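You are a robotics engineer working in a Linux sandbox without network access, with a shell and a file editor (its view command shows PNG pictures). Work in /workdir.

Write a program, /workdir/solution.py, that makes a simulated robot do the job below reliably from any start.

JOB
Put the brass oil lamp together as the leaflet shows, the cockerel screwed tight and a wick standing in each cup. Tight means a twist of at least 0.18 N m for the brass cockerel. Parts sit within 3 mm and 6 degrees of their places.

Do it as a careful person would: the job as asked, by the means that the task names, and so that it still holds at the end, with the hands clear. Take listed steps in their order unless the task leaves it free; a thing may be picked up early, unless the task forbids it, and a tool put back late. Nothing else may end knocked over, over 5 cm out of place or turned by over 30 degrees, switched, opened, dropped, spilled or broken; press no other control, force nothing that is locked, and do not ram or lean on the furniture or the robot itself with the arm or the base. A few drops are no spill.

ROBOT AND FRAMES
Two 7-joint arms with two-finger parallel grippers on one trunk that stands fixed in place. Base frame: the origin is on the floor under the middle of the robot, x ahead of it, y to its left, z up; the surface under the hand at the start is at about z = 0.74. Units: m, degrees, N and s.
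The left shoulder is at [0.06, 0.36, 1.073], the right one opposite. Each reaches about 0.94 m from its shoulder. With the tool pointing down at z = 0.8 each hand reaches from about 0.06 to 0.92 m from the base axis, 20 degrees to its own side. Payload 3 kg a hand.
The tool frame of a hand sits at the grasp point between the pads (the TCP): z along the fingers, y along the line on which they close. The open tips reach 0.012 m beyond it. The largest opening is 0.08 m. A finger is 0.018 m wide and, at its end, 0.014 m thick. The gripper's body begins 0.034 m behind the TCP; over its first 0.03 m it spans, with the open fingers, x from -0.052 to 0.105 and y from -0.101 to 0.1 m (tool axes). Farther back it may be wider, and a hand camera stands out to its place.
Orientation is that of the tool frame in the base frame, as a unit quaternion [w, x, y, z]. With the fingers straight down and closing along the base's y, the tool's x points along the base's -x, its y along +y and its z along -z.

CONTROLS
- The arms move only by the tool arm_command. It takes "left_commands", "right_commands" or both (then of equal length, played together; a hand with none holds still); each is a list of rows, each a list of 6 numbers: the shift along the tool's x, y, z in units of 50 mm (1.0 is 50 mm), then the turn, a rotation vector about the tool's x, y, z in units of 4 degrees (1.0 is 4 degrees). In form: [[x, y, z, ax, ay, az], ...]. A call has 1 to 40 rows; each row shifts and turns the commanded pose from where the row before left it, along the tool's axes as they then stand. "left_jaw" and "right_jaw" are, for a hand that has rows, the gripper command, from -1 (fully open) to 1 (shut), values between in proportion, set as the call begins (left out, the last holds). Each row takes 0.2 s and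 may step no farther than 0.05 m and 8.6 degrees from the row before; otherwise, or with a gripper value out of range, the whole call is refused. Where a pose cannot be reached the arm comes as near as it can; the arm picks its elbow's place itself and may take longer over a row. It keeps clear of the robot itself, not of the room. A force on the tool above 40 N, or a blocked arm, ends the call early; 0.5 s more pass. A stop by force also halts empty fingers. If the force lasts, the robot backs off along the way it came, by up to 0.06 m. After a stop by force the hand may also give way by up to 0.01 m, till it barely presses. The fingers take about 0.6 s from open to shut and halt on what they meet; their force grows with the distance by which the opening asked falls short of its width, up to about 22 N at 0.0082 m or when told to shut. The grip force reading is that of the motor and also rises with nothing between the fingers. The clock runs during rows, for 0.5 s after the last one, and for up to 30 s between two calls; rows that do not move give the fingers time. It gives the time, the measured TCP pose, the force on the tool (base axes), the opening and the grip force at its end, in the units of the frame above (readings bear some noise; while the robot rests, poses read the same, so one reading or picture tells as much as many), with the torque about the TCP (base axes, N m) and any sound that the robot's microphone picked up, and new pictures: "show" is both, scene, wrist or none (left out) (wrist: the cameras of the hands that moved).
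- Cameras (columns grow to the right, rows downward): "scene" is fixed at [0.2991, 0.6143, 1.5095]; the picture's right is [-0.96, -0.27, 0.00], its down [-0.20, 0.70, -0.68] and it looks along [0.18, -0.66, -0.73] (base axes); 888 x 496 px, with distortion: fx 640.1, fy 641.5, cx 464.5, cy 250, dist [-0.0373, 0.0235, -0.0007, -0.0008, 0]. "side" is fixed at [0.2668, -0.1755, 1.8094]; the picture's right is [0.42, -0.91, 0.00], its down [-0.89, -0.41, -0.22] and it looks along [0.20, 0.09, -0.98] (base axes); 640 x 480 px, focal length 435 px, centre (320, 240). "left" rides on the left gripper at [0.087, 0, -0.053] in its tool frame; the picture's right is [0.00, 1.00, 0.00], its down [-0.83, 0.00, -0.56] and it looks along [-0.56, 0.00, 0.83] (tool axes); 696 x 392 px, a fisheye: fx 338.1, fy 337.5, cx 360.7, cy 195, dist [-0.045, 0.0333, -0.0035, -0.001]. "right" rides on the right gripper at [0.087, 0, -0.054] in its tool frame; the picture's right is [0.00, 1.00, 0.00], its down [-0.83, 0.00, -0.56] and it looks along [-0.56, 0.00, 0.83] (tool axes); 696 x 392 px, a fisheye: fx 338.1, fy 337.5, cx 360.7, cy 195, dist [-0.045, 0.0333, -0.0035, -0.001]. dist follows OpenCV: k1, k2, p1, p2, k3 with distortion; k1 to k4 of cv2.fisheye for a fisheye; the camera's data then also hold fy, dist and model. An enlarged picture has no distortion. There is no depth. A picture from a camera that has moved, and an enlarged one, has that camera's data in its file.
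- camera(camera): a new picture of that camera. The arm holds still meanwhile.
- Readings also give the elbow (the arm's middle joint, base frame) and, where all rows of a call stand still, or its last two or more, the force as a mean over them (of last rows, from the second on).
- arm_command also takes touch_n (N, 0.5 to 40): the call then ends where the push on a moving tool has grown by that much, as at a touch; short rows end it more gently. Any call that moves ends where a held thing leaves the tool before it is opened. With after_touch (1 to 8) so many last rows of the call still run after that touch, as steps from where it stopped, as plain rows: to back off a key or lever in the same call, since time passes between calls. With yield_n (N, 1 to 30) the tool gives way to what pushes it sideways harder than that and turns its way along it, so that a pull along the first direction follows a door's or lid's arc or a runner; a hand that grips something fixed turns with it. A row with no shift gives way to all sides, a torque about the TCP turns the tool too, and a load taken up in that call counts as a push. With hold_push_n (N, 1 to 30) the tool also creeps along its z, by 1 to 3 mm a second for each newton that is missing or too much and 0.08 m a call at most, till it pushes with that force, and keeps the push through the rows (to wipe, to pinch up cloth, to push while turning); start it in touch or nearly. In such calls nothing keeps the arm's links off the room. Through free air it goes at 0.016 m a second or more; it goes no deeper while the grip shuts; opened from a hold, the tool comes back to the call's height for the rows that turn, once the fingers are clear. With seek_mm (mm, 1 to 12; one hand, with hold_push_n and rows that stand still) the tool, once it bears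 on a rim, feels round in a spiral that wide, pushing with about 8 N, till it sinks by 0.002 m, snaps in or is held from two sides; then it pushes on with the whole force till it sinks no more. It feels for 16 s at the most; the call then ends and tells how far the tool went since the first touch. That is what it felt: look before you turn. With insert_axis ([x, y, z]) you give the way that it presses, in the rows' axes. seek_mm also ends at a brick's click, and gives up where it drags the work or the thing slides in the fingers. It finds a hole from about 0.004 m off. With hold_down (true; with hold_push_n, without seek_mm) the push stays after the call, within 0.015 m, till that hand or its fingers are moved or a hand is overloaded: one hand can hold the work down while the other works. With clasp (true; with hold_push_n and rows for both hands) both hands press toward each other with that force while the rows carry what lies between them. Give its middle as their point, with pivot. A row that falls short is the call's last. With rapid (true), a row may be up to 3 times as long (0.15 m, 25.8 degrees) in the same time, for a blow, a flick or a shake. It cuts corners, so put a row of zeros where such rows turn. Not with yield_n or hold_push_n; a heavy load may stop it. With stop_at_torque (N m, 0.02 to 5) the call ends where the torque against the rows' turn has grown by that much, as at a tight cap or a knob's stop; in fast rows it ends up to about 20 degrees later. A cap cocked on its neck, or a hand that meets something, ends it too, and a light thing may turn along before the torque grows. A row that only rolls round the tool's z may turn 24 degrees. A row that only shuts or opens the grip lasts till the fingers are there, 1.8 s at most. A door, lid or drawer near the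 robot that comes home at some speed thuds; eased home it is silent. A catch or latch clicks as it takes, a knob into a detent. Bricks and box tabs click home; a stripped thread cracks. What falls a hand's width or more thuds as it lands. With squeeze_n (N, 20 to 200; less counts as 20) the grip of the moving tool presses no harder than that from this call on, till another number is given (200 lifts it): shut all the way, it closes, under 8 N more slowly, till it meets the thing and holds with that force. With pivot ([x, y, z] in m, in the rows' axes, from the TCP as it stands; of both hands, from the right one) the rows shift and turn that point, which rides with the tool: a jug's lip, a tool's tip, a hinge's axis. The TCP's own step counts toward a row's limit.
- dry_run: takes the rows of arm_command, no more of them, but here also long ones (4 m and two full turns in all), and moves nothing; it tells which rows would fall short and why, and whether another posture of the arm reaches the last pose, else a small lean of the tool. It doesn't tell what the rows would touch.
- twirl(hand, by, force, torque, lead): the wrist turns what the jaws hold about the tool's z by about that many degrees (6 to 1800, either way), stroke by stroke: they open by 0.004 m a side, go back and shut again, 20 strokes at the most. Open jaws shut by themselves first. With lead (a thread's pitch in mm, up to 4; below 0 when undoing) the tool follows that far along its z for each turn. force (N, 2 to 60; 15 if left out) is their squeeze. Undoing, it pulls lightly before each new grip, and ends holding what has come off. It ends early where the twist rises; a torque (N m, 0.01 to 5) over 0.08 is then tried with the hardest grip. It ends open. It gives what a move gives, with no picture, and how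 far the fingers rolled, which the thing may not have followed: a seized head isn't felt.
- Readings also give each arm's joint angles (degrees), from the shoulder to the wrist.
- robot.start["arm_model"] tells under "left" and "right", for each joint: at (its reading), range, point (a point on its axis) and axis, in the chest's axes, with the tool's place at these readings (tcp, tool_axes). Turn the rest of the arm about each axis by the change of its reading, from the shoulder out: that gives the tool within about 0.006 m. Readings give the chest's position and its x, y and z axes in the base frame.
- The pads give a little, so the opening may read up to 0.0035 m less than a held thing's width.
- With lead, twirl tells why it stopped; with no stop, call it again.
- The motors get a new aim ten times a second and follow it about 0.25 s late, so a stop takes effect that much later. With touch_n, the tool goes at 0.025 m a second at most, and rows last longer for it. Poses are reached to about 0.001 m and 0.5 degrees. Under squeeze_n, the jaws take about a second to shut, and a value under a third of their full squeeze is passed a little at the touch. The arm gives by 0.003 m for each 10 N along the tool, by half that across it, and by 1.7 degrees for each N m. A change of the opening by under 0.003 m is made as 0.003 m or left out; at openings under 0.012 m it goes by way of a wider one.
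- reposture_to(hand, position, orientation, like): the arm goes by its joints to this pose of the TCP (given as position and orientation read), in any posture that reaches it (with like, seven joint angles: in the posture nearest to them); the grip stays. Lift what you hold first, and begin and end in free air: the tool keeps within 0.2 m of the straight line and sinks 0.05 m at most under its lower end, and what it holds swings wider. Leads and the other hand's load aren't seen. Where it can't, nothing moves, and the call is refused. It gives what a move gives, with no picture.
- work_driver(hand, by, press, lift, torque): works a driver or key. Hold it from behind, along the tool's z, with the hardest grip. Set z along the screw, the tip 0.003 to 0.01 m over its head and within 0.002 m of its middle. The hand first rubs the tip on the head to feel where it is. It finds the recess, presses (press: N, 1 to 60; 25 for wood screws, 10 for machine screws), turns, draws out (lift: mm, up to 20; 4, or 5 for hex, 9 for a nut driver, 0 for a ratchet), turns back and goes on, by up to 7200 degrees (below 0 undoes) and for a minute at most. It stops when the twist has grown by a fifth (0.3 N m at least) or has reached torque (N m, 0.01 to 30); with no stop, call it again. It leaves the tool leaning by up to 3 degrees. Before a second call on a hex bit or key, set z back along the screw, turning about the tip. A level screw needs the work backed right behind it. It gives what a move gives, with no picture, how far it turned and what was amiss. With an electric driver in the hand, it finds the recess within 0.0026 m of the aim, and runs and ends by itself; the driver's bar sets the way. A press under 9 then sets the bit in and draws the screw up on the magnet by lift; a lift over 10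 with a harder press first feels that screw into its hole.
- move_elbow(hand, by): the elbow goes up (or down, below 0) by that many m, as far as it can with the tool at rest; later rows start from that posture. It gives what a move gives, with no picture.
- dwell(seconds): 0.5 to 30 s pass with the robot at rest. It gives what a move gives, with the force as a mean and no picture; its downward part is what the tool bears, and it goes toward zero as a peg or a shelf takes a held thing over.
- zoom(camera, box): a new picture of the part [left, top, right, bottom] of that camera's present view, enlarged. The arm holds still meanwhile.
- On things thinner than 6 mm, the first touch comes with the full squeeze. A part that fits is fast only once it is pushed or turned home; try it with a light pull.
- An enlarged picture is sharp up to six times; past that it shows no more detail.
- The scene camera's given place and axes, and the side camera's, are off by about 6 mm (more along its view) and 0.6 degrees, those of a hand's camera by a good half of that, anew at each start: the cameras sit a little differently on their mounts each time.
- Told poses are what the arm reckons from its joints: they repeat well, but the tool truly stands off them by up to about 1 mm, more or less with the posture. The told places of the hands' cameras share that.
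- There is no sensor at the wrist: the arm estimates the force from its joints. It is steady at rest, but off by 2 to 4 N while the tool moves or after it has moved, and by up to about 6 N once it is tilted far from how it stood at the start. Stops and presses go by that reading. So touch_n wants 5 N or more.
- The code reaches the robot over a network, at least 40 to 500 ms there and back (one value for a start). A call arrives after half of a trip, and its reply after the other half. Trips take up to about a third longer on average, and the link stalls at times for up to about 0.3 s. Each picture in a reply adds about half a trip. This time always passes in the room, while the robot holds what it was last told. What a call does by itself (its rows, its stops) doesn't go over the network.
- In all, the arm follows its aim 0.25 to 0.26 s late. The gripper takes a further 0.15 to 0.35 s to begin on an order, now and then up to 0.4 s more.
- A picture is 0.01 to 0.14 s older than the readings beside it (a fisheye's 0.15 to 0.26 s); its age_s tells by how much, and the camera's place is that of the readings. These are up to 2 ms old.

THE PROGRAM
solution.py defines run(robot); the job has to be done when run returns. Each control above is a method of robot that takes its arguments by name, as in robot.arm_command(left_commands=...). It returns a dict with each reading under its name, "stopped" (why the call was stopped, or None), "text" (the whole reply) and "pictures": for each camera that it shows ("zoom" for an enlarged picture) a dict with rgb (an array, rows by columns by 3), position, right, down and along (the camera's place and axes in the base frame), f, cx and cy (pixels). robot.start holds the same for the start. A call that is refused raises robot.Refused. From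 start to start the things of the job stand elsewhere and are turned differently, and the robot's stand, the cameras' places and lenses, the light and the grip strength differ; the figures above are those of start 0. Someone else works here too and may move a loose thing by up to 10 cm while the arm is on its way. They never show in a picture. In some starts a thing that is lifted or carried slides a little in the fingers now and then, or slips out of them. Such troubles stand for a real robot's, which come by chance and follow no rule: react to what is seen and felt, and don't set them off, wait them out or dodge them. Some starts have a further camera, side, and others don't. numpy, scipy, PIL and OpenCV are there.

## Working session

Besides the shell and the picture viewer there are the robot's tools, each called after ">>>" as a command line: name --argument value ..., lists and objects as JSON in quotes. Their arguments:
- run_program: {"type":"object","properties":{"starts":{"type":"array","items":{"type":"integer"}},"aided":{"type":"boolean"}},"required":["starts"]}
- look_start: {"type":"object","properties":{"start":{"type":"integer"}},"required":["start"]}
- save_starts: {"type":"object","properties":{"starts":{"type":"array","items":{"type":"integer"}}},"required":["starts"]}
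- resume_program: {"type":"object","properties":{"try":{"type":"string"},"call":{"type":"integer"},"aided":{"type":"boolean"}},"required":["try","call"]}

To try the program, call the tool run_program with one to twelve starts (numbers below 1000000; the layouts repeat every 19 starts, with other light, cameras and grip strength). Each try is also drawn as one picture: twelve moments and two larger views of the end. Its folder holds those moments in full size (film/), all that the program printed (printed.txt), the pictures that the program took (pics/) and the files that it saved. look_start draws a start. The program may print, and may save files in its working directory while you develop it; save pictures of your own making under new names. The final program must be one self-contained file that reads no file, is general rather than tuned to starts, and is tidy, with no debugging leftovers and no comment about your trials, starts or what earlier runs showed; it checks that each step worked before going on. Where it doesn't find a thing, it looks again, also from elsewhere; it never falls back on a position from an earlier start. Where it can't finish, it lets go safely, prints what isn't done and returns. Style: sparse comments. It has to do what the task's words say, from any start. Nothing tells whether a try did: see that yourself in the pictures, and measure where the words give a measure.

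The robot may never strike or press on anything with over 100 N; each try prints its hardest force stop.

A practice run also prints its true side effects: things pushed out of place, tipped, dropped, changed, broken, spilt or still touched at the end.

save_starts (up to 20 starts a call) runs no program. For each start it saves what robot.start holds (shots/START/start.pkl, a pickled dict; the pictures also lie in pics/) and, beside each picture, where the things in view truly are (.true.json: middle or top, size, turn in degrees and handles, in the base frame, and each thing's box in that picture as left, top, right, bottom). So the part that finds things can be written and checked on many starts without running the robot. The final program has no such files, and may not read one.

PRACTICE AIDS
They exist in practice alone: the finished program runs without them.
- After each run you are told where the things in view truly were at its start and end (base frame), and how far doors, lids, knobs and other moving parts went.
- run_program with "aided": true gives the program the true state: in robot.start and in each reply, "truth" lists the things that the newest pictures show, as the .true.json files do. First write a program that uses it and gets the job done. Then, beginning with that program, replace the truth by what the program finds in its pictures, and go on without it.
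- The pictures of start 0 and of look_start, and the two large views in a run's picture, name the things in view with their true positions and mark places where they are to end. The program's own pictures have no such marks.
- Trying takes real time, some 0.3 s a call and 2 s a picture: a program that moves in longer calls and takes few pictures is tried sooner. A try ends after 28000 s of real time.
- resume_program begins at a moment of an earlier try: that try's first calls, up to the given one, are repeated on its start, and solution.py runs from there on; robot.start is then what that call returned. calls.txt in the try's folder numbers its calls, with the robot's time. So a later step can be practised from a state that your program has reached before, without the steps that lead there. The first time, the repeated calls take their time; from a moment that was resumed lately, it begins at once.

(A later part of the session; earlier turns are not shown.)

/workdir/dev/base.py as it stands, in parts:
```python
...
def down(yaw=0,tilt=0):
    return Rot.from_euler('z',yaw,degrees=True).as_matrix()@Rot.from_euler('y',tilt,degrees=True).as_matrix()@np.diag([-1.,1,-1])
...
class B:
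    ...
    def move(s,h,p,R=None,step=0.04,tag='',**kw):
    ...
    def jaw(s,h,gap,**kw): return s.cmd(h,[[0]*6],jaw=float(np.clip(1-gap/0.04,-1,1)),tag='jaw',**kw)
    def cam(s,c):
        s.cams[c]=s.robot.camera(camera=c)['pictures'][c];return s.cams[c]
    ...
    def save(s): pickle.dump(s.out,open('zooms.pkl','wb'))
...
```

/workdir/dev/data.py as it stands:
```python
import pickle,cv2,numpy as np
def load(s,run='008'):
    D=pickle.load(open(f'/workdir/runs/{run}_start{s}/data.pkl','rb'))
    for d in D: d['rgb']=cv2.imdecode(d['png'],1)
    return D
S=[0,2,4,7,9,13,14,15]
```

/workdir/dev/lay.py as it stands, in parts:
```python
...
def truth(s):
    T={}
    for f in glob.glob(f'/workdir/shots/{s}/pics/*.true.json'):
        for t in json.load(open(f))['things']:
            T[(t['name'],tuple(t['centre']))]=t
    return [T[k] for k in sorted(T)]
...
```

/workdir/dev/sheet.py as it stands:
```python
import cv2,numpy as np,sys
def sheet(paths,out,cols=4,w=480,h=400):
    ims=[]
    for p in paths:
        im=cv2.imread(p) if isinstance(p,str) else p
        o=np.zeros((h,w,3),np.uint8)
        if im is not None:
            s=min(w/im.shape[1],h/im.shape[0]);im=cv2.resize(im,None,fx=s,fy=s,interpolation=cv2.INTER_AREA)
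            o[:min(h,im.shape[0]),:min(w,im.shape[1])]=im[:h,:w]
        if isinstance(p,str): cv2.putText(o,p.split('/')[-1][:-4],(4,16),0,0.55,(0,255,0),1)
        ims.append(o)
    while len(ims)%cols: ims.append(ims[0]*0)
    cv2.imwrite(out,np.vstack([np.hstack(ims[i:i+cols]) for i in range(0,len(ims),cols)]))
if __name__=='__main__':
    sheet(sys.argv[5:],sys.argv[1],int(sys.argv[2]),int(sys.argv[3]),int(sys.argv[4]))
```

View /workdir/dev/a.jpg

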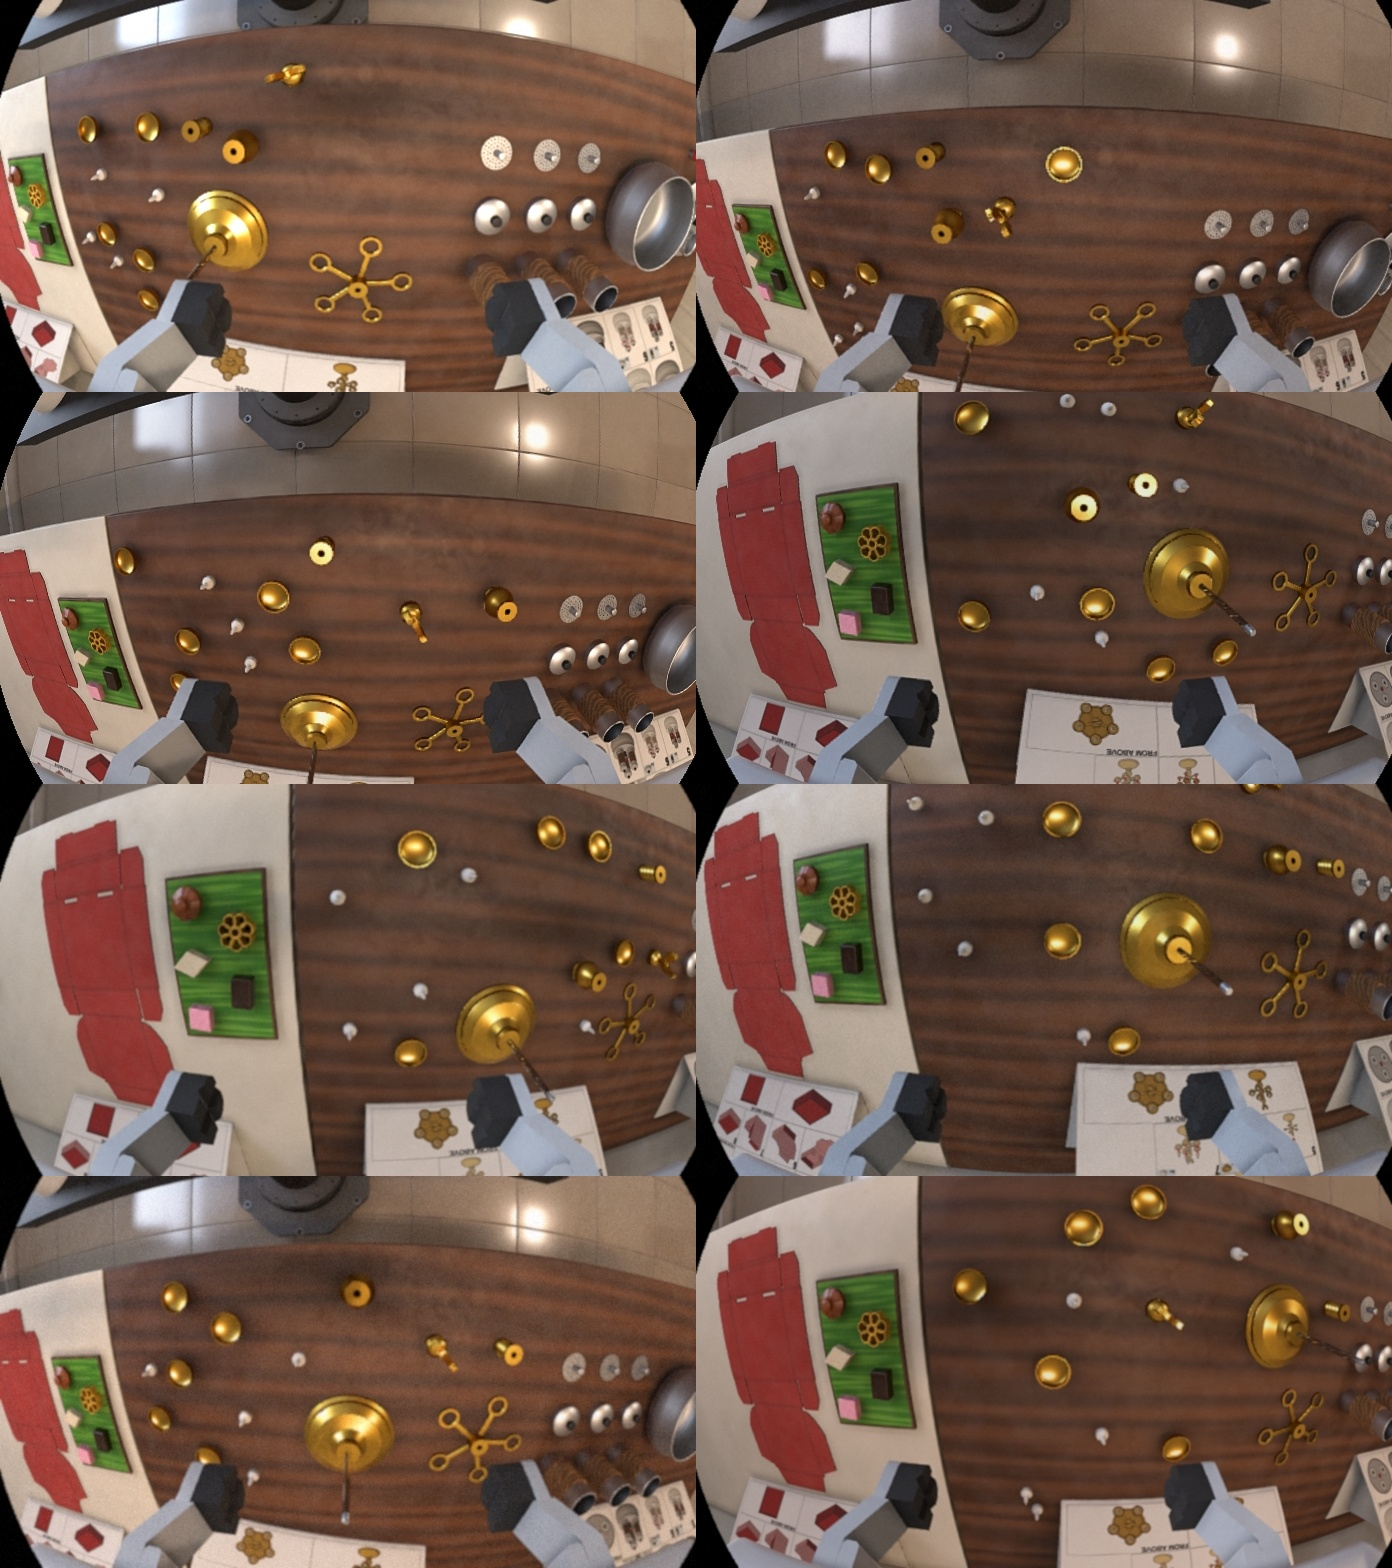

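View /workdir/dev/b.jpg

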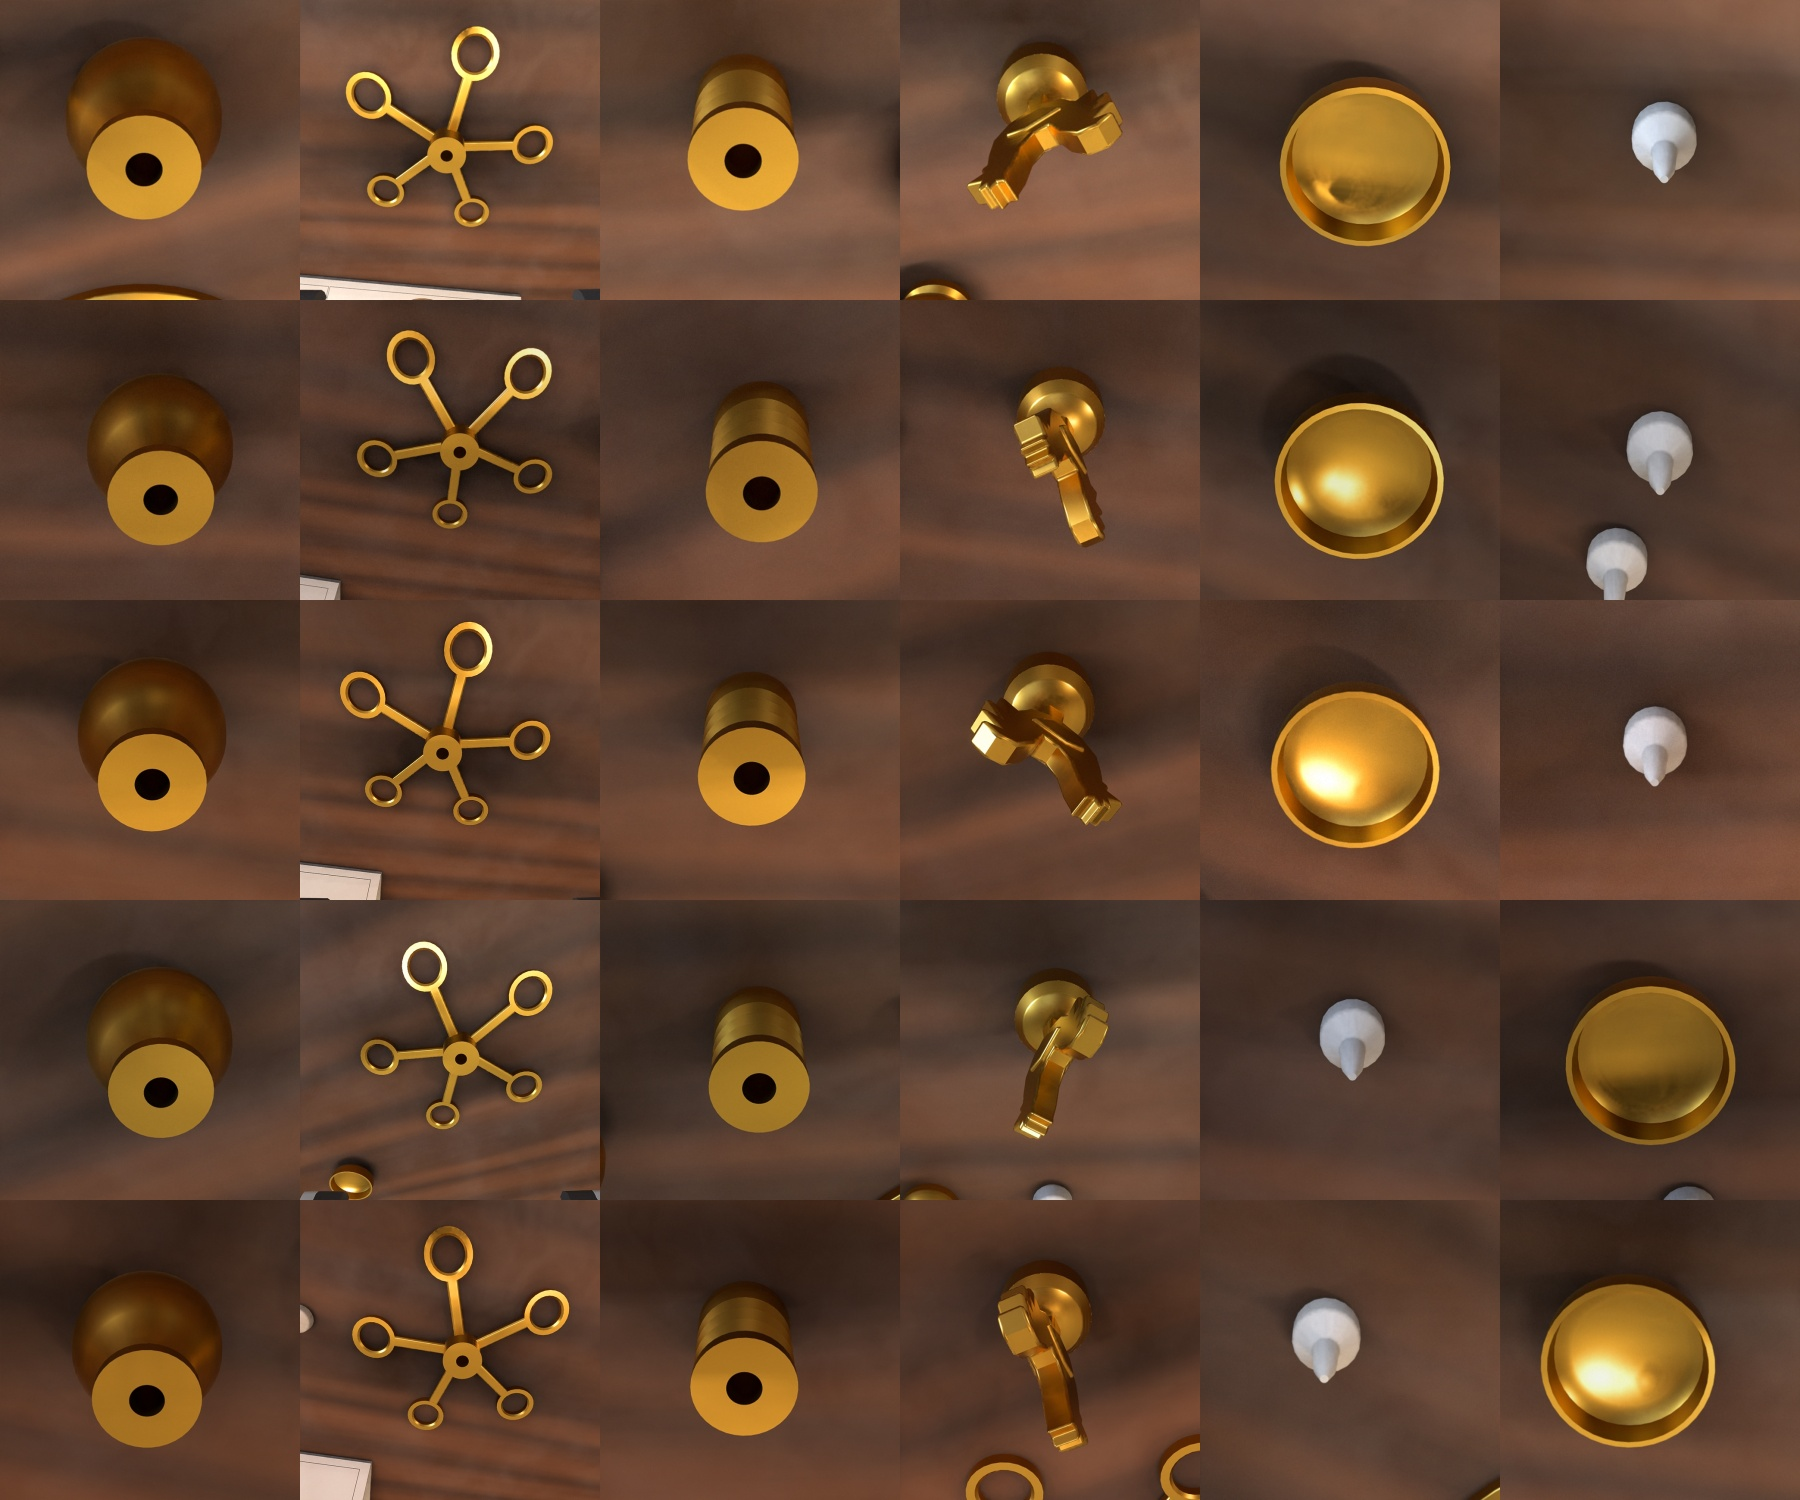

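```bash
cd /workdir; tail -8 runs/007_start0/calls.txt | cut -c1-200; tail -12 runs/007_start0/printed.txt | cut -c1-260; python3 -c "
import sys; sys.path.insert(0,'dev')
from lay import truth
for t in truth(0): print(t['name'],t['centre'],t['size'],t['yaw'])
"; cp solution.py dev/collect.py
```

```text
117 251.3 s arm_command
118 251.6 s camera
119 253.6 s arm_command
120 255.4 s arm_command
121 255.8 s camera
122 257.7 s arm_command
123 259.1 s arm_command
124 259.4 s camera
   T lamp foot [0.524, -0.005, 0.831] 175.0 0 [0.74, 0.922] {}
   T five-armed crown [0.518, -0.003, 0.857] 72.0 0 [0.846, 0.868] {}
   T brass cockerel [0.523, -0.005, 0.944] 8.0 0 [0.91, 0.978] {}
+3deg 253.6 [0.5245, -0.0048, 0.9673] yaw -8.7 F [1.3, 1.2, -2.4] M [-0.14, 0.06, 0.45] gap 0.0129 21.7  []
+3deg 255.4 [0.5247, -0.0047, 0.9673] yaw -11.5 F [1.2, 1.8, -2.1] M [-0.19, 0.08, 0.46] gap 0.0136 22.0  []
   T lamp foot [0.524, -0.005, 0.831] 174.0 0 [0.74, 0.922] {}
   T five-armed crown [0.518, -0.003, 0.857] 72.0 0 [0.846, 0.868] {}
   T brass cockerel [0.523, -0.005, 0.944] 6.0 0 [0.91, 0.978] {}
jaw 257.7 [0.5245, -0.0049, 0.9673] yaw -12.3 F [1.5, 2.4, -2.1] M [-0.19, 0.17, -0.07] gap 0.0703 0.0  []
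[ 0.524  259.1 [0.5234, -0.005, 1.0405] yaw -12.4 F [0.8, 1.5, -3.0] M [-0.31, 0.06, -0.26] gap 0.0703 0.0  []
   T lamp foot [0.524, -0.005, 0.831] 174.0 0 [0.74, 0.922] {}
   T brass cockerel [0.523, -0.005, 0.944] 6.0 0 [0.91, 0.978] {}
biscuit [0.459, -0.439, 0.756] [0.049, 0.049, 0.016] -90.0
brass cockerel [0.305, 0.11, 0.774] [0.047, 0.03, 0.068] -74.0
bulbous stem [0.392, 0.044, 0.768] [0.044, 0.042, 0.056] 140.0
cotton wick [0.427, -0.231, 0.757] [0.018, 0.018, 0.034] 33.0
cotton wick [0.463, -0.113, 0.757] [0.018, 0.018, 0.034] -157.0
cotton wick [0.544, -0.3, 0.757] [0.018, 0.018, 0.034] 96.0
cotton wick [0.588, -0.243, 0.757] [0.018, 0.018, 0.034] 151.0
cotton wick [0.626, -0.089, 0.757] [0.018, 0.018, 0.034] -165.0
five-armed crown [0.599, 0.192, 0.751] [0.156, 0.151, 0.022] 74.0
lamp foot [0.524, -0.005, 0.831] [0.132, 0.132, 0.182] 175.0
oil cup [0.349, -0.237, 0.751] [0.044, 0.044, 0.022] 101.0
oil cup [0.358, -0.107, 0.751] [0.044, 0.044, 0.022] 69.0
oil cup [0.53, -0.242, 0.751] [0.044, 0.044, 0.022] 3.0
oil cup [0.574, -0.167, 0.751] [0.044, 0.044, 0.022] 7.0
oil cup [0.659, -0.188, 0.751] [0.044, 0.044, 0.022] 59.0
ribbed stem [0.366, -0.02, 0.761] [0.027, 0.025, 0.042] 21.0
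```

```bash
cd /workdir; cat dev/base.py > solution.py; cat >> solution.py <<'E'
MOUNT=np.array([0.087,0,-0.053]);AX=np.array([[0,1,0],[-0.8262,0,-0.5634],[-0.5634,0,0.8262]])
def run(robot):
    b=B(robot);h='right';A=np.array([0.5238,-0.005])
    b.move('left',[0.36,0.48,1.10],down(0))
    def zoom(name,P,rad):
        c=b.cam(h);cv2.imwrite(name+'_w.png',c['rgb'][...,::-1]);b.zoom(name,h,P,rad)
    def near(name,p):
        T=b.robot.camera(camera='side')['truth']
        for t in T:
            if t['name']==name and np.hypot(*(np.array(t['centre'][:2])-p[:2]))<0.03: print('   T',t['name'],t['centre'],t['tilt'],t['foot_top_z'],'off',np.round((np.array(t['centre'][:2])-p[:2])*1000,1))
    def job(name,src,zg,gap,az,err,ztop,zlow,touch,tag,tilt=-18):
        R=down(20,tilt);p=np.array([*src,zg])
        b.move(h,[*(p-R[:,2]*0.06)[:2],1.0],R,jaw=1-gap/0.04);b.move(h,p-R[:,2]*0.06,R);zoom(tag+'_pre',p,0.04)
        b.move(h,p,R,step=0.015);b.jaw(h,0);b.move(h,p+[0,0,0.05],R,step=0.02);zoom(tag+'_held',p+[0,0,0.045],0.035)
        b.move(h,[*src,1.03],R)
        d=np.array([np.cos(np.radians(az)),np.sin(np.radians(az))]);q=A+0.068*d;R=down(az-180,tilt)
        b.move(h,[*(q+0.04*d),1.03],R);b.move(h,[*(q+0.015*d),ztop+0.04],R);zoom(tag+'_over',[*q,0.86],0.05)
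        b.move(h,[*(q+err),ztop+0.006],R,step=0.01);zoom(tag+'_low',[*q,0.862],0.04)
        b.move(h,[*(q+err),zlow],R,step=0.002,**({'touch_n':touch} if touch else {}));near(name,q)
        b.jaw(h,gap);near(name,q);p=b.aim[h][0]
        b.move(h,p-R[:,2]*0.06,R,step=0.015);zoom(tag+'_done',[*q,0.868],0.04);b.move(h,[*(q+0.04*d),1.03],R);near(name,q)
    job('oil cup',[0.574,-0.167],0.762,0.06,234,np.array([0,0]),0.875,0.860,6,'c1')
    job('oil cup',[0.53,-0.242],0.762,0.06,162,np.array([0,0.002]),0.875,0.860,6,'c2')
    job('oil cup',[0.659,-0.188],0.762,0.06,306,np.array([0.0035,0]),0.875,0.860,6,'c3')
    job('cotton wick',[0.588,-0.243],0.773,0.025,234,np.array([0,0]),0.90,0.878,5,'w1')
    job('cotton wick',[0.544,-0.3],0.773,0.025,162,np.array([0,0.002]),0.90,0.892,0,'w2')
    b.save();print('.'*1400)
E
```

```text
(no output)
```

>>> resume_program --try "007_start0" --call 124 --aided true

```text
start 0: the program ran to its end; ended at 424 s after 131 calls; force stops 0; side effects: none; picture: runs/009_start0/film.png
truly, at the start (base frame, m): lamp foot middle [0.524, -0.005, 0.831], turned 175.0 degrees; bulbous stem middle [0.392, 0.044, 0.768], turned 140.0 degrees; five-armed crown middle [0.599, 0.192, 0.751], turned 74.0 degrees; ribbed stem middle [0.366, -0.02, 0.761], turned 21.0 degrees; oil cup middle [0.659, -0.188, 0.751], turned 59.0 degrees; cotton wick middle [0.626, -0.089, 0.757], turned -165.0 degrees; oil cup middle [0.349, -0.237, 0.751], turned 101.0 degrees; cotton wick middle [0.427, -0.231, 0.757], turned 33.0 degrees; oil cup middle [0.358, -0.107, 0.751], turned 69.0 degrees; cotton wick middle [0.544, -0.3, 0.757], turned 96.0 degrees; oil cup middle [0.574, -0.167, 0.751], turned 7.0 degrees; cotton wick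 middle [0.463, -0.113, 0.757], turned -157.0 degrees; oil cup middle [0.53, -0.242, 0.751], turned 3.0 degrees; cotton wick middle [0.588, -0.243, 0.757], turned 151.0 degrees; brass cockerel middle [0.305, 0.11, 0.774], turned -74.0 degrees; biscuit middle [0.459, -0.439, 0.756], turned -90.0 degrees
truly, at the end (base frame, m): lamp foot middle [0.524, -0.005, 0.831], turned 174.0 degrees; bulbous stem middle [0.524, -0.005, 0.818], turned 143.0 degrees; five-armed crown middle [0.518, -0.003, 0.857], turned 72.0 degrees; ribbed stem middle [0.524, -0.005, 0.889], turned 20.0 degrees; oil cup middle [0.563, -0.058, 0.856], turned 166.0 degrees; cotton wick middle [0.626, -0.089, 0.757], turned -165.0 degrees; oil cup middle [0.349, -0.237, 0.751], turned 101.0 degrees; cotton wick middle [0.427, -0.231, 0.757], turned 33.0 degrees; oil cup middle [0.358, -0.107, 0.751], turned 69.0 degrees; cotton wick middle [0.458, 0.019, 0.873], turned 54.0 degrees; oil cup middle [0.486, -0.057, 0.856], turned 40.0 degrees; cotton wick middle [0.463, -0.113, 0.757], turned -157.0 degrees; oil cup middle [0.461, 0.016, 0.856], turned -34.0 degrees; cotton wick middle [0.485, -0.06, 0.873], turned -176.0 degrees; brass cockerel middle [0.523, -0.005, 0.944], turned 6.0 degrees; sieve disc middle [0.405, 0.465, 0.752], turned 90.0 degrees
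] [0.156, 0.153, 0.976, -0.023] F [-0.9, 0.3, 1.3] M [-0.21, 0.05, 0.15] gap 0.0046 21.9 None []
[0.4591 0.018  0.906 ] right 413.0 [0.4589, 0.0183, 0.9066] [0.156, 0.153, 0.976, -0.023] F [0.8, -0.3, 1.2] M [-0.11, 0.38, 0.05] gap 0.0046 22.2 None []
[0.4591 0.018  0.892 ] right 416.7 [0.4589, 0.0182, 0.8921] [0.156, 0.153, 0.976, -0.023] F [0.1, 0.3, 1.4] M [-0.14, 0.38, 0.19] gap 0.0047 22.0 None []
   T cotton wick [0.458, 0.019, 0.876] 1 [0.859, 0.894] off [-1.1  3. ]
jaw right 418.6 [0.4588, 0.0183, 0.8921] [0.156, 0.153, 0.976, -0.023] F [0.0, 0.2, 1.4] M [-0.13, 0.38, 0.19] gap 0.0248 0.0 None ['left_mean force', 'right_mean force']
   T cotton wick [0.458, 0.019, 0.873] 0 [0.856, 0.89] off [-1.1  3. ]
[0.4415 0.0237 0.9491] right 420.9 [0.4412, 0.0239, 0.9492] [0.156, 0.153, 0.976, -0.023] F [-0.4, 0.4, -1.0] M [-0.15, 0.0, 0.12] gap 0.0248 0.0 None []
[0.4211 0.0284 1.03  ] right 423.4 [0.4209, 0.0285, 1.0297] [0.156, 0.153, 0.976, -0.023] F [0.6, -0.9, 0.1] M [0.01, 0.49, -0.06] gap 0.0248 0.0 None []
   T cotton wick [0.458, 0.019, 0.873] 0 [0.856, 0.89] off [-1.1  3. ]
.....................................................................................................................................................................................................................................................................................................................................................................................................................................................................................................................................................................................................................................................................................................................................................................................................................................................................................................................................................................................................................................................................................................................................................................................................................................................................................................................................................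...................................................................................................
```

```bash
cd /workdir; grep -n -B1 "   T" runs/009_start0/printed.txt | cut -c1-230 | grep -v '^--'; ls runs/009_start0; python3 dev/sheet.py dev/a.jpg 5 360 360 runs/009_start0/{c1,c2,c3,w1,w2}_{pre,held,over,low,done}.png
```

```text
11-[ 0.4838 -0.06    0.86  ] right 287.2 [0.4839, -0.06, 0.8729] [0.141, -0.448, 0.88, 0.071] F [0.5, 1.3, 1.1] M [-0.03, 0.25, 0.01] gap 0.0422 21.6 stopped in row 8 (right hand): the force on the tool changed by as much as was a
12:   T oil cup [0.484, -0.059, 0.861] 1 [0.85, 0.873] off [0.2 1. ]
13-jaw right 289.0 [0.4839, -0.06, 0.8728] [0.14, -0.448, 0.88, 0.071] F [-0.2, -0.3, 0.2] M [-0.06, 0.27, 0.02] gap 0.0602 0.0 None ['left_mean force', 'right_mean force']
14:   T oil cup [0.486, -0.057, 0.856] 0 [0.845, 0.867] off [2.2 3. ]
16-[ 0.4603 -0.0924  1.03  ] right 293.9 [0.4599, -0.0927, 1.0293] [0.14, -0.448, 0.88, 0.071] F [0.9, 0.7, -1.9] M [-0.16, 0.35, 0.25] gap 0.0602 0.0 None []
17:   T oil cup [0.486, -0.057, 0.856] 0 [0.845, 0.867] off [2.2 3. ]
27-[0.4591 0.018  0.86  ] right 318.8 [0.4594, 0.0165, 0.8666] [0.154, 0.152, 0.976, -0.026] F [0.3, 0.0, 1.5] M [-0.11, 0.18, 0.06] gap 0.0422 22.0 stopped in row 10 (right hand): the force on the tool changed by as much as was a
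28:   T oil cup [0.461, 0.016, 0.856] 0 [0.845, 0.867] off [ 1.9 -0. ]
29-jaw right 320.8 [0.4583, 0.017, 0.8665] [0.154, 0.152, 0.976, -0.026] F [1.4, 0.5, 0.2] M [0.04, 0.3, 0.02] gap 0.0602 0.0 None ['left_mean force', 'right_mean force']
30:   T oil cup [0.461, 0.016, 0.856] 0 [0.845, 0.867] off [ 1.9 -0. ]
32-[0.4211 0.0284 1.03  ] right 325.6 [0.4194, 0.0289, 1.0295] [0.154, 0.156, 0.975, -0.026] F [0.6, 0.8, 1.0] M [-0.03, 0.2, -0.05] gap 0.0602 0.0 None []
33:   T oil cup [0.461, 0.016, 0.856] 0 [0.845, 0.867] off [ 1.9 -0. ]
43-[ 0.5673 -0.06    0.86  ] right 352.2 [0.5649, -0.0603, 0.8702] [-0.072, 0.879, -0.45, -0.14] F [-1.6, 0.3, -0.2] M [-0.04, 0.07, 0.02] gap 0.0428 22.5 stopped in row 8 (right hand): the force on the tool changed by as much as 
44:   T oil cup [0.564, -0.058, 0.86] 0 [0.849, 0.871] off [0.2 2. ]
45-jaw right 354.1 [0.565, -0.0602, 0.8703] [-0.072, 0.879, -0.45, -0.14] F [-1.6, 0.5, 0.2] M [-0.05, 0.08, 0.03] gap 0.0598 0.0 None ['left_mean force', 'right_mean force']
46:   T oil cup [0.563, -0.058, 0.856] 0 [0.845, 0.867] off [-0.8  2. ]
48-[ 0.5873 -0.0924  1.03  ] right 358.9 [0.5875, -0.0921, 1.0305] [-0.073, 0.879, -0.45, -0.139] F [0.2, 0.9, 1.3] M [-0.04, 0.06, 0.22] gap 0.0598 0.0 None []
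49:   T oil cup [0.563, -0.058, 0.856] 0 [0.845, 0.867] off [-0.8  2. ]
59-[ 0.4838 -0.06    0.878 ] right 384.9 [0.4854, -0.0601, 0.8889] [0.139, -0.447, 0.881, 0.07] F [0.3, -0.3, 1.5] M [0.04, 0.29, 0.27] gap 0.0048 22.1 stopped in row 12 (right hand): the force on the tool changed by as much as wa
60:   T cotton wick [0.485, -0.06, 0.873] 0 [0.856, 0.89] off [1.2 0. ]
61-jaw right 386.7 [0.4854, -0.0601, 0.8889] [0.139, -0.447, 0.881, 0.07] F [0.4, -0.3, 1.1] M [0.04, 0.27, 0.26] gap 0.0248 0.1 None ['left_mean force', 'right_mean force']
62:   T cotton wick [0.485, -0.06, 0.873] 0 [0.856, 0.89] off [1.2 0. ]
64-[ 0.4603 -0.0924  1.03  ] right 391.7 [0.4591, -0.0925, 1.0297] [0.141, -0.449, 0.879, 0.072] F [0.4, 1.3, -0.6] M [-0.25, 0.37, 0.22] gap 0.0248 0.0 None []
65:   T cotton wick [0.485, -0.06, 0.873] 0 [0.856, 0.89] off [1.2 0. ]
75-[0.4591 0.018  0.892 ] right 416.7 [0.4589, 0.0182, 0.8921] [0.156, 0.153, 0.976, -0.023] F [0.1, 0.3, 1.4] M [-0.14, 0.38, 0.19] gap 0.0047 22.0 None []
76:   T cotton wick [0.458, 0.019, 0.876] 1 [0.859, 0.894] off [-1.1  3. ]
77-jaw right 418.6 [0.4588, 0.0183, 0.8921] [0.156, 0.153, 0.976, -0.023] F [0.0, 0.2, 1.4] M [-0.13, 0.38, 0.19] gap 0.0248 0.0 None ['left_mean force', 'right_mean force']
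78:   T cotton wick [0.458, 0.019, 0.873] 0 [0.856, 0.89] off [-1.1  3. ]
80-[0.4211 0.0284 1.03  ] right 423.4 [0.4209, 0.0285, 1.0297] [0.156, 0.153, 0.976, -0.023] F [0.6, -0.9, 0.1] M [0.01, 0.49, -0.06] gap 0.0248 0.0 None []
81:   T cotton wick [0.458, 0.019, 0.873] 0 [0.856, 0.89] off [-1.1  3. ]
c1_done.png
c1_done_w.png
c1_held.png
c1_held_w.png
c1_low.png
c1_low_w.png
c1_over.png
c1_over_w.png
c1_pre.png
c1_pre_w.png
c2_done.png
c2_done_w.png
c2_held.png
c2_held_w.png
c2_low.png
c2_low_w.png
c2_over.png
c2_over_w.png
c2_pre.png
c2_pre_w.png
c3_done.png
c3_done_w.png
c3_held.png
c3_held_w.png
c3_low.png
c3_low_w.png
c3_over.png
c3_over_w.png
c3_pre.png
c3_pre_w.png
calls.txt
film
film.png
pics
printed.txt
solution.py
w1_done.png
w1_done_w.png
w1_held.png
w1_held_w.png
w1_low.png
w1_low_w.png
w1_over.png
w1_over_w.png
w1_pre.png
w1_pre_w.png
w2_done.png
w2_done_w.png
w2_held.png
w2_held_w.png
w2_low.png
w2_low_w.png
w2_over.png
w2_over_w.png
w2_pre.png
w2_pre_w.png
zooms.pkl
```

View /workdir/dev/a.jpg

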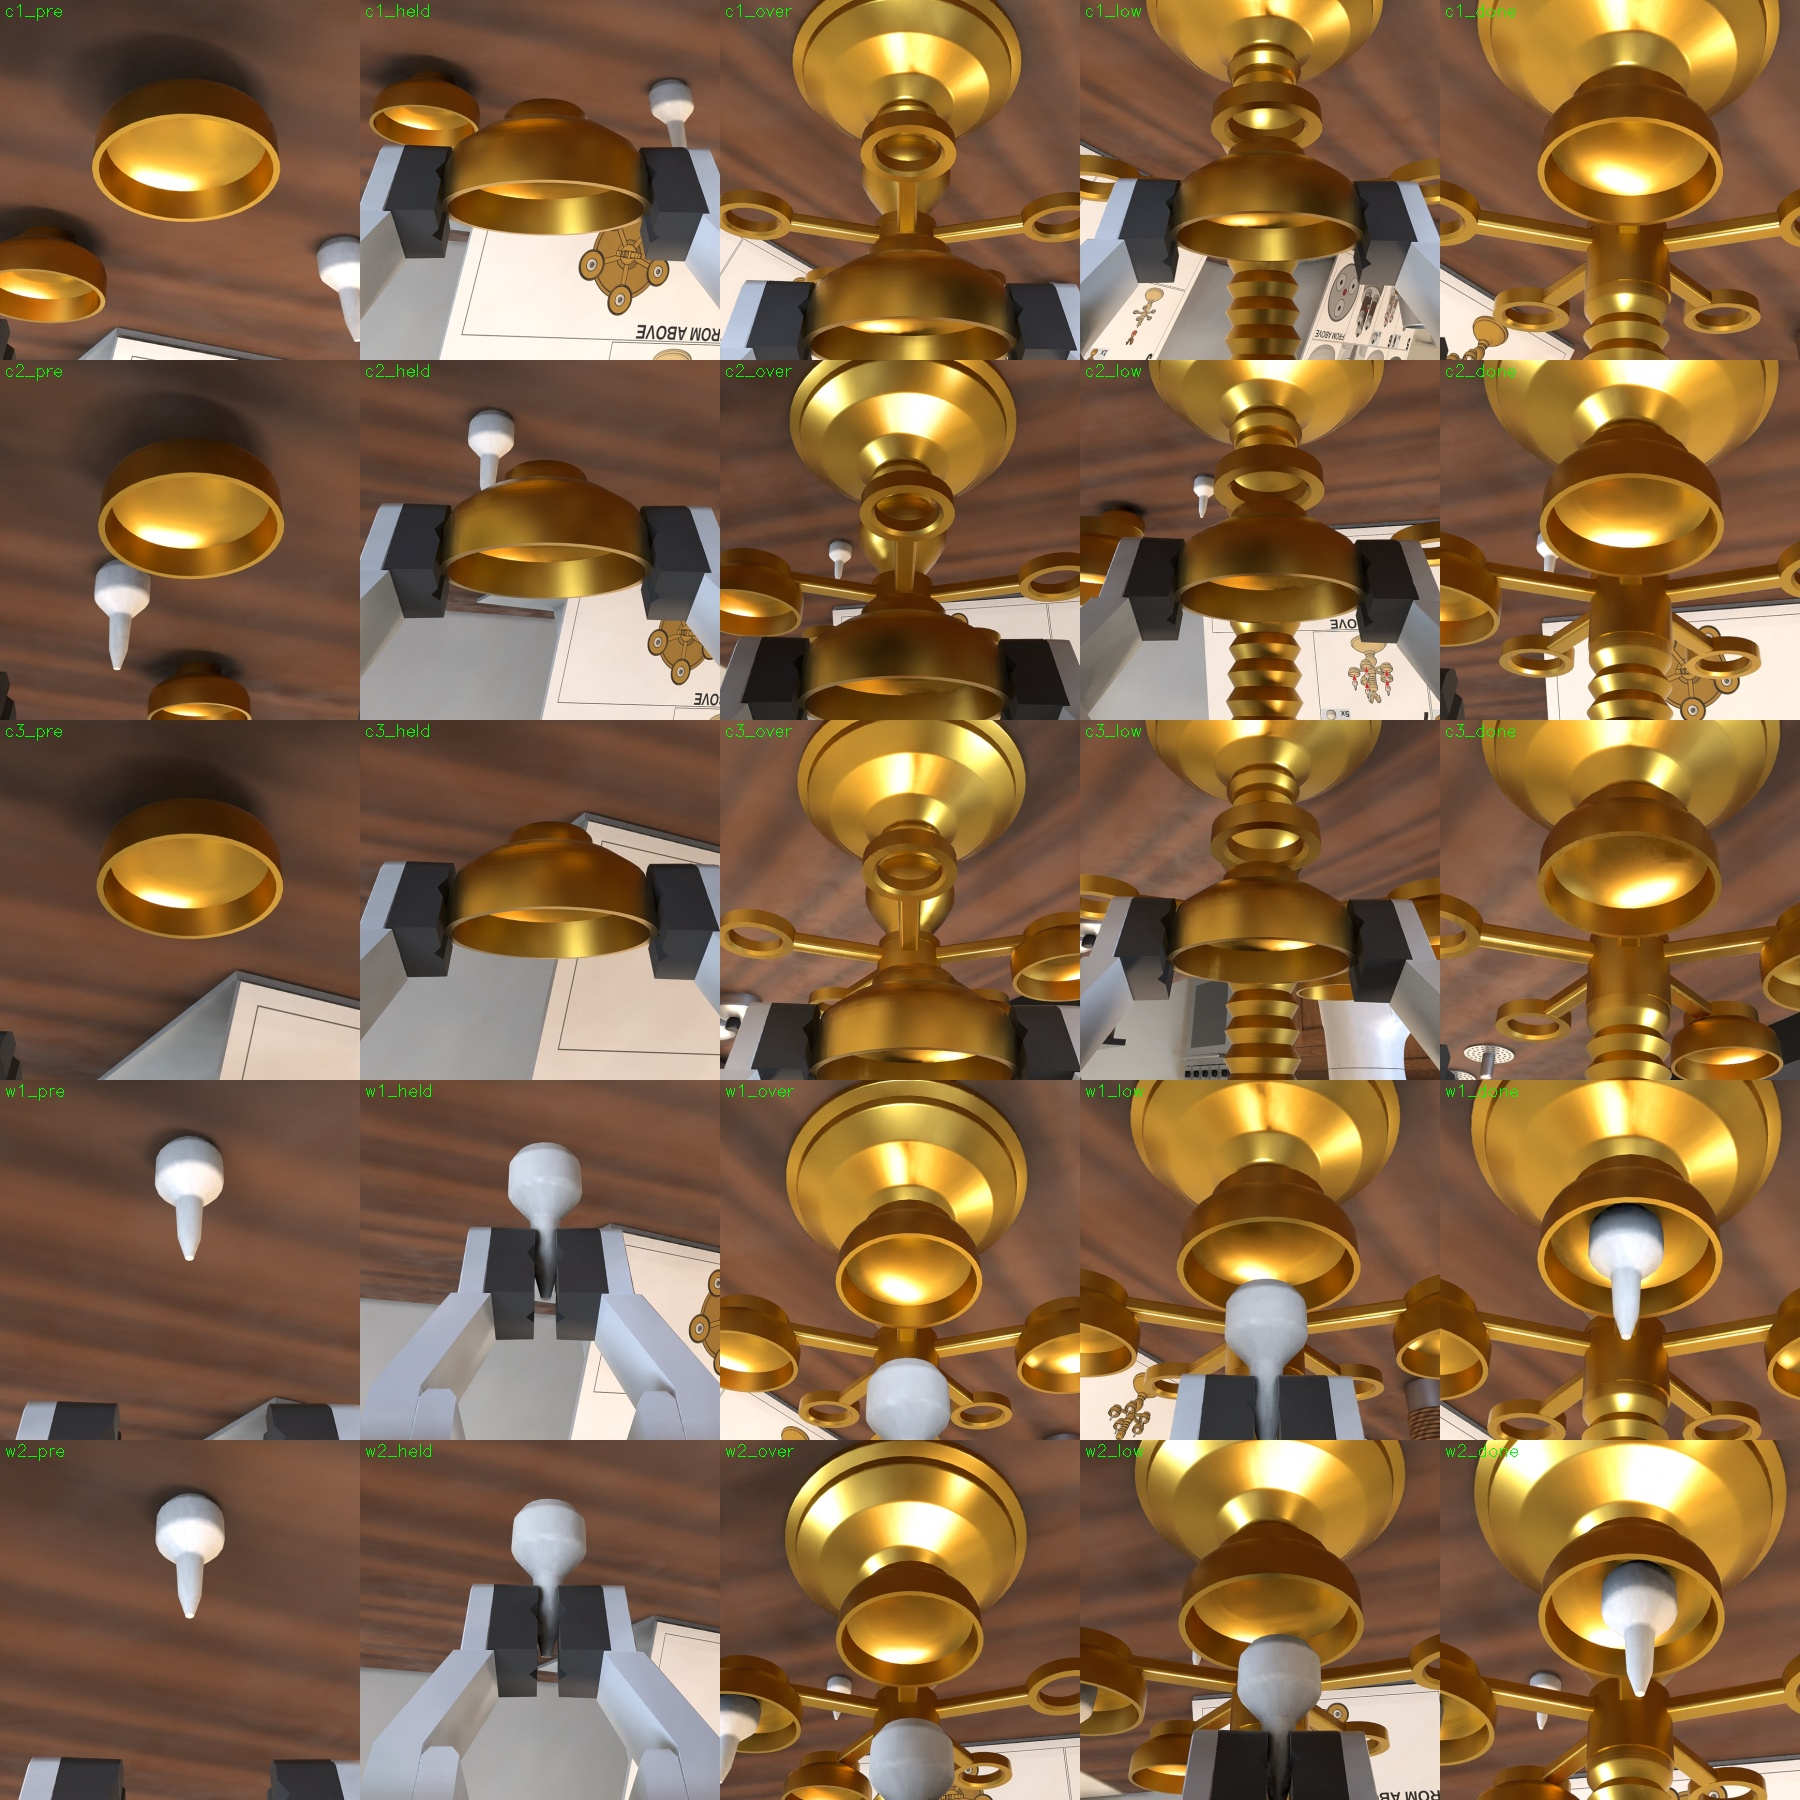

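```bash
cd /workdir
ls runs/003_start0 runs/002_start0 runs/005_start0 runs/004_start0| tr '\n' ' '
```

```text
runs/002_start0: calls.txt film film.png leaf_a.png leaf_full.png leaf_s1.png leaf_s2.png leaf_s3.png pics printed.txt solution.py z_bulb.png z_cock.png z_crown.png z_cup.png z_foot.png z_rib.png z_wick.png zooms.pkl  runs/003_start0: bulb0.png bulb1.png calls.txt cock0.png cock1.png cock2.png crown0.png crown1.png cup0.png cup1.png film film.png foot1.png foot2.png handx.png handy.png leaf0.png leaf1.png leaf2.png leaf3.png pics printed.txt rib0.png rib1.png solution.py tip.png wick0.png wick1.png wick2.png zooms.pkl  runs/004_start0: calls.txt film film.png pics pre_bulb.png pre_cock.png pre_five.png pre_ribb.png printed.txt solution.py zooms.pkl  runs/005_start0: calls.txt film film.png pics pre_cock.png printed.txt solution.py zooms.pkl 
```

```bash
cd /workdir; python3 dev/sheet.py dev/a.jpg 3 660 400 runs/003_start0/{bulb0,bulb1,rib0,rib1,cup0,wick1,cock0,cock1,cock2,crown0,foot1,tip}.png
```

```text
(no output)
```

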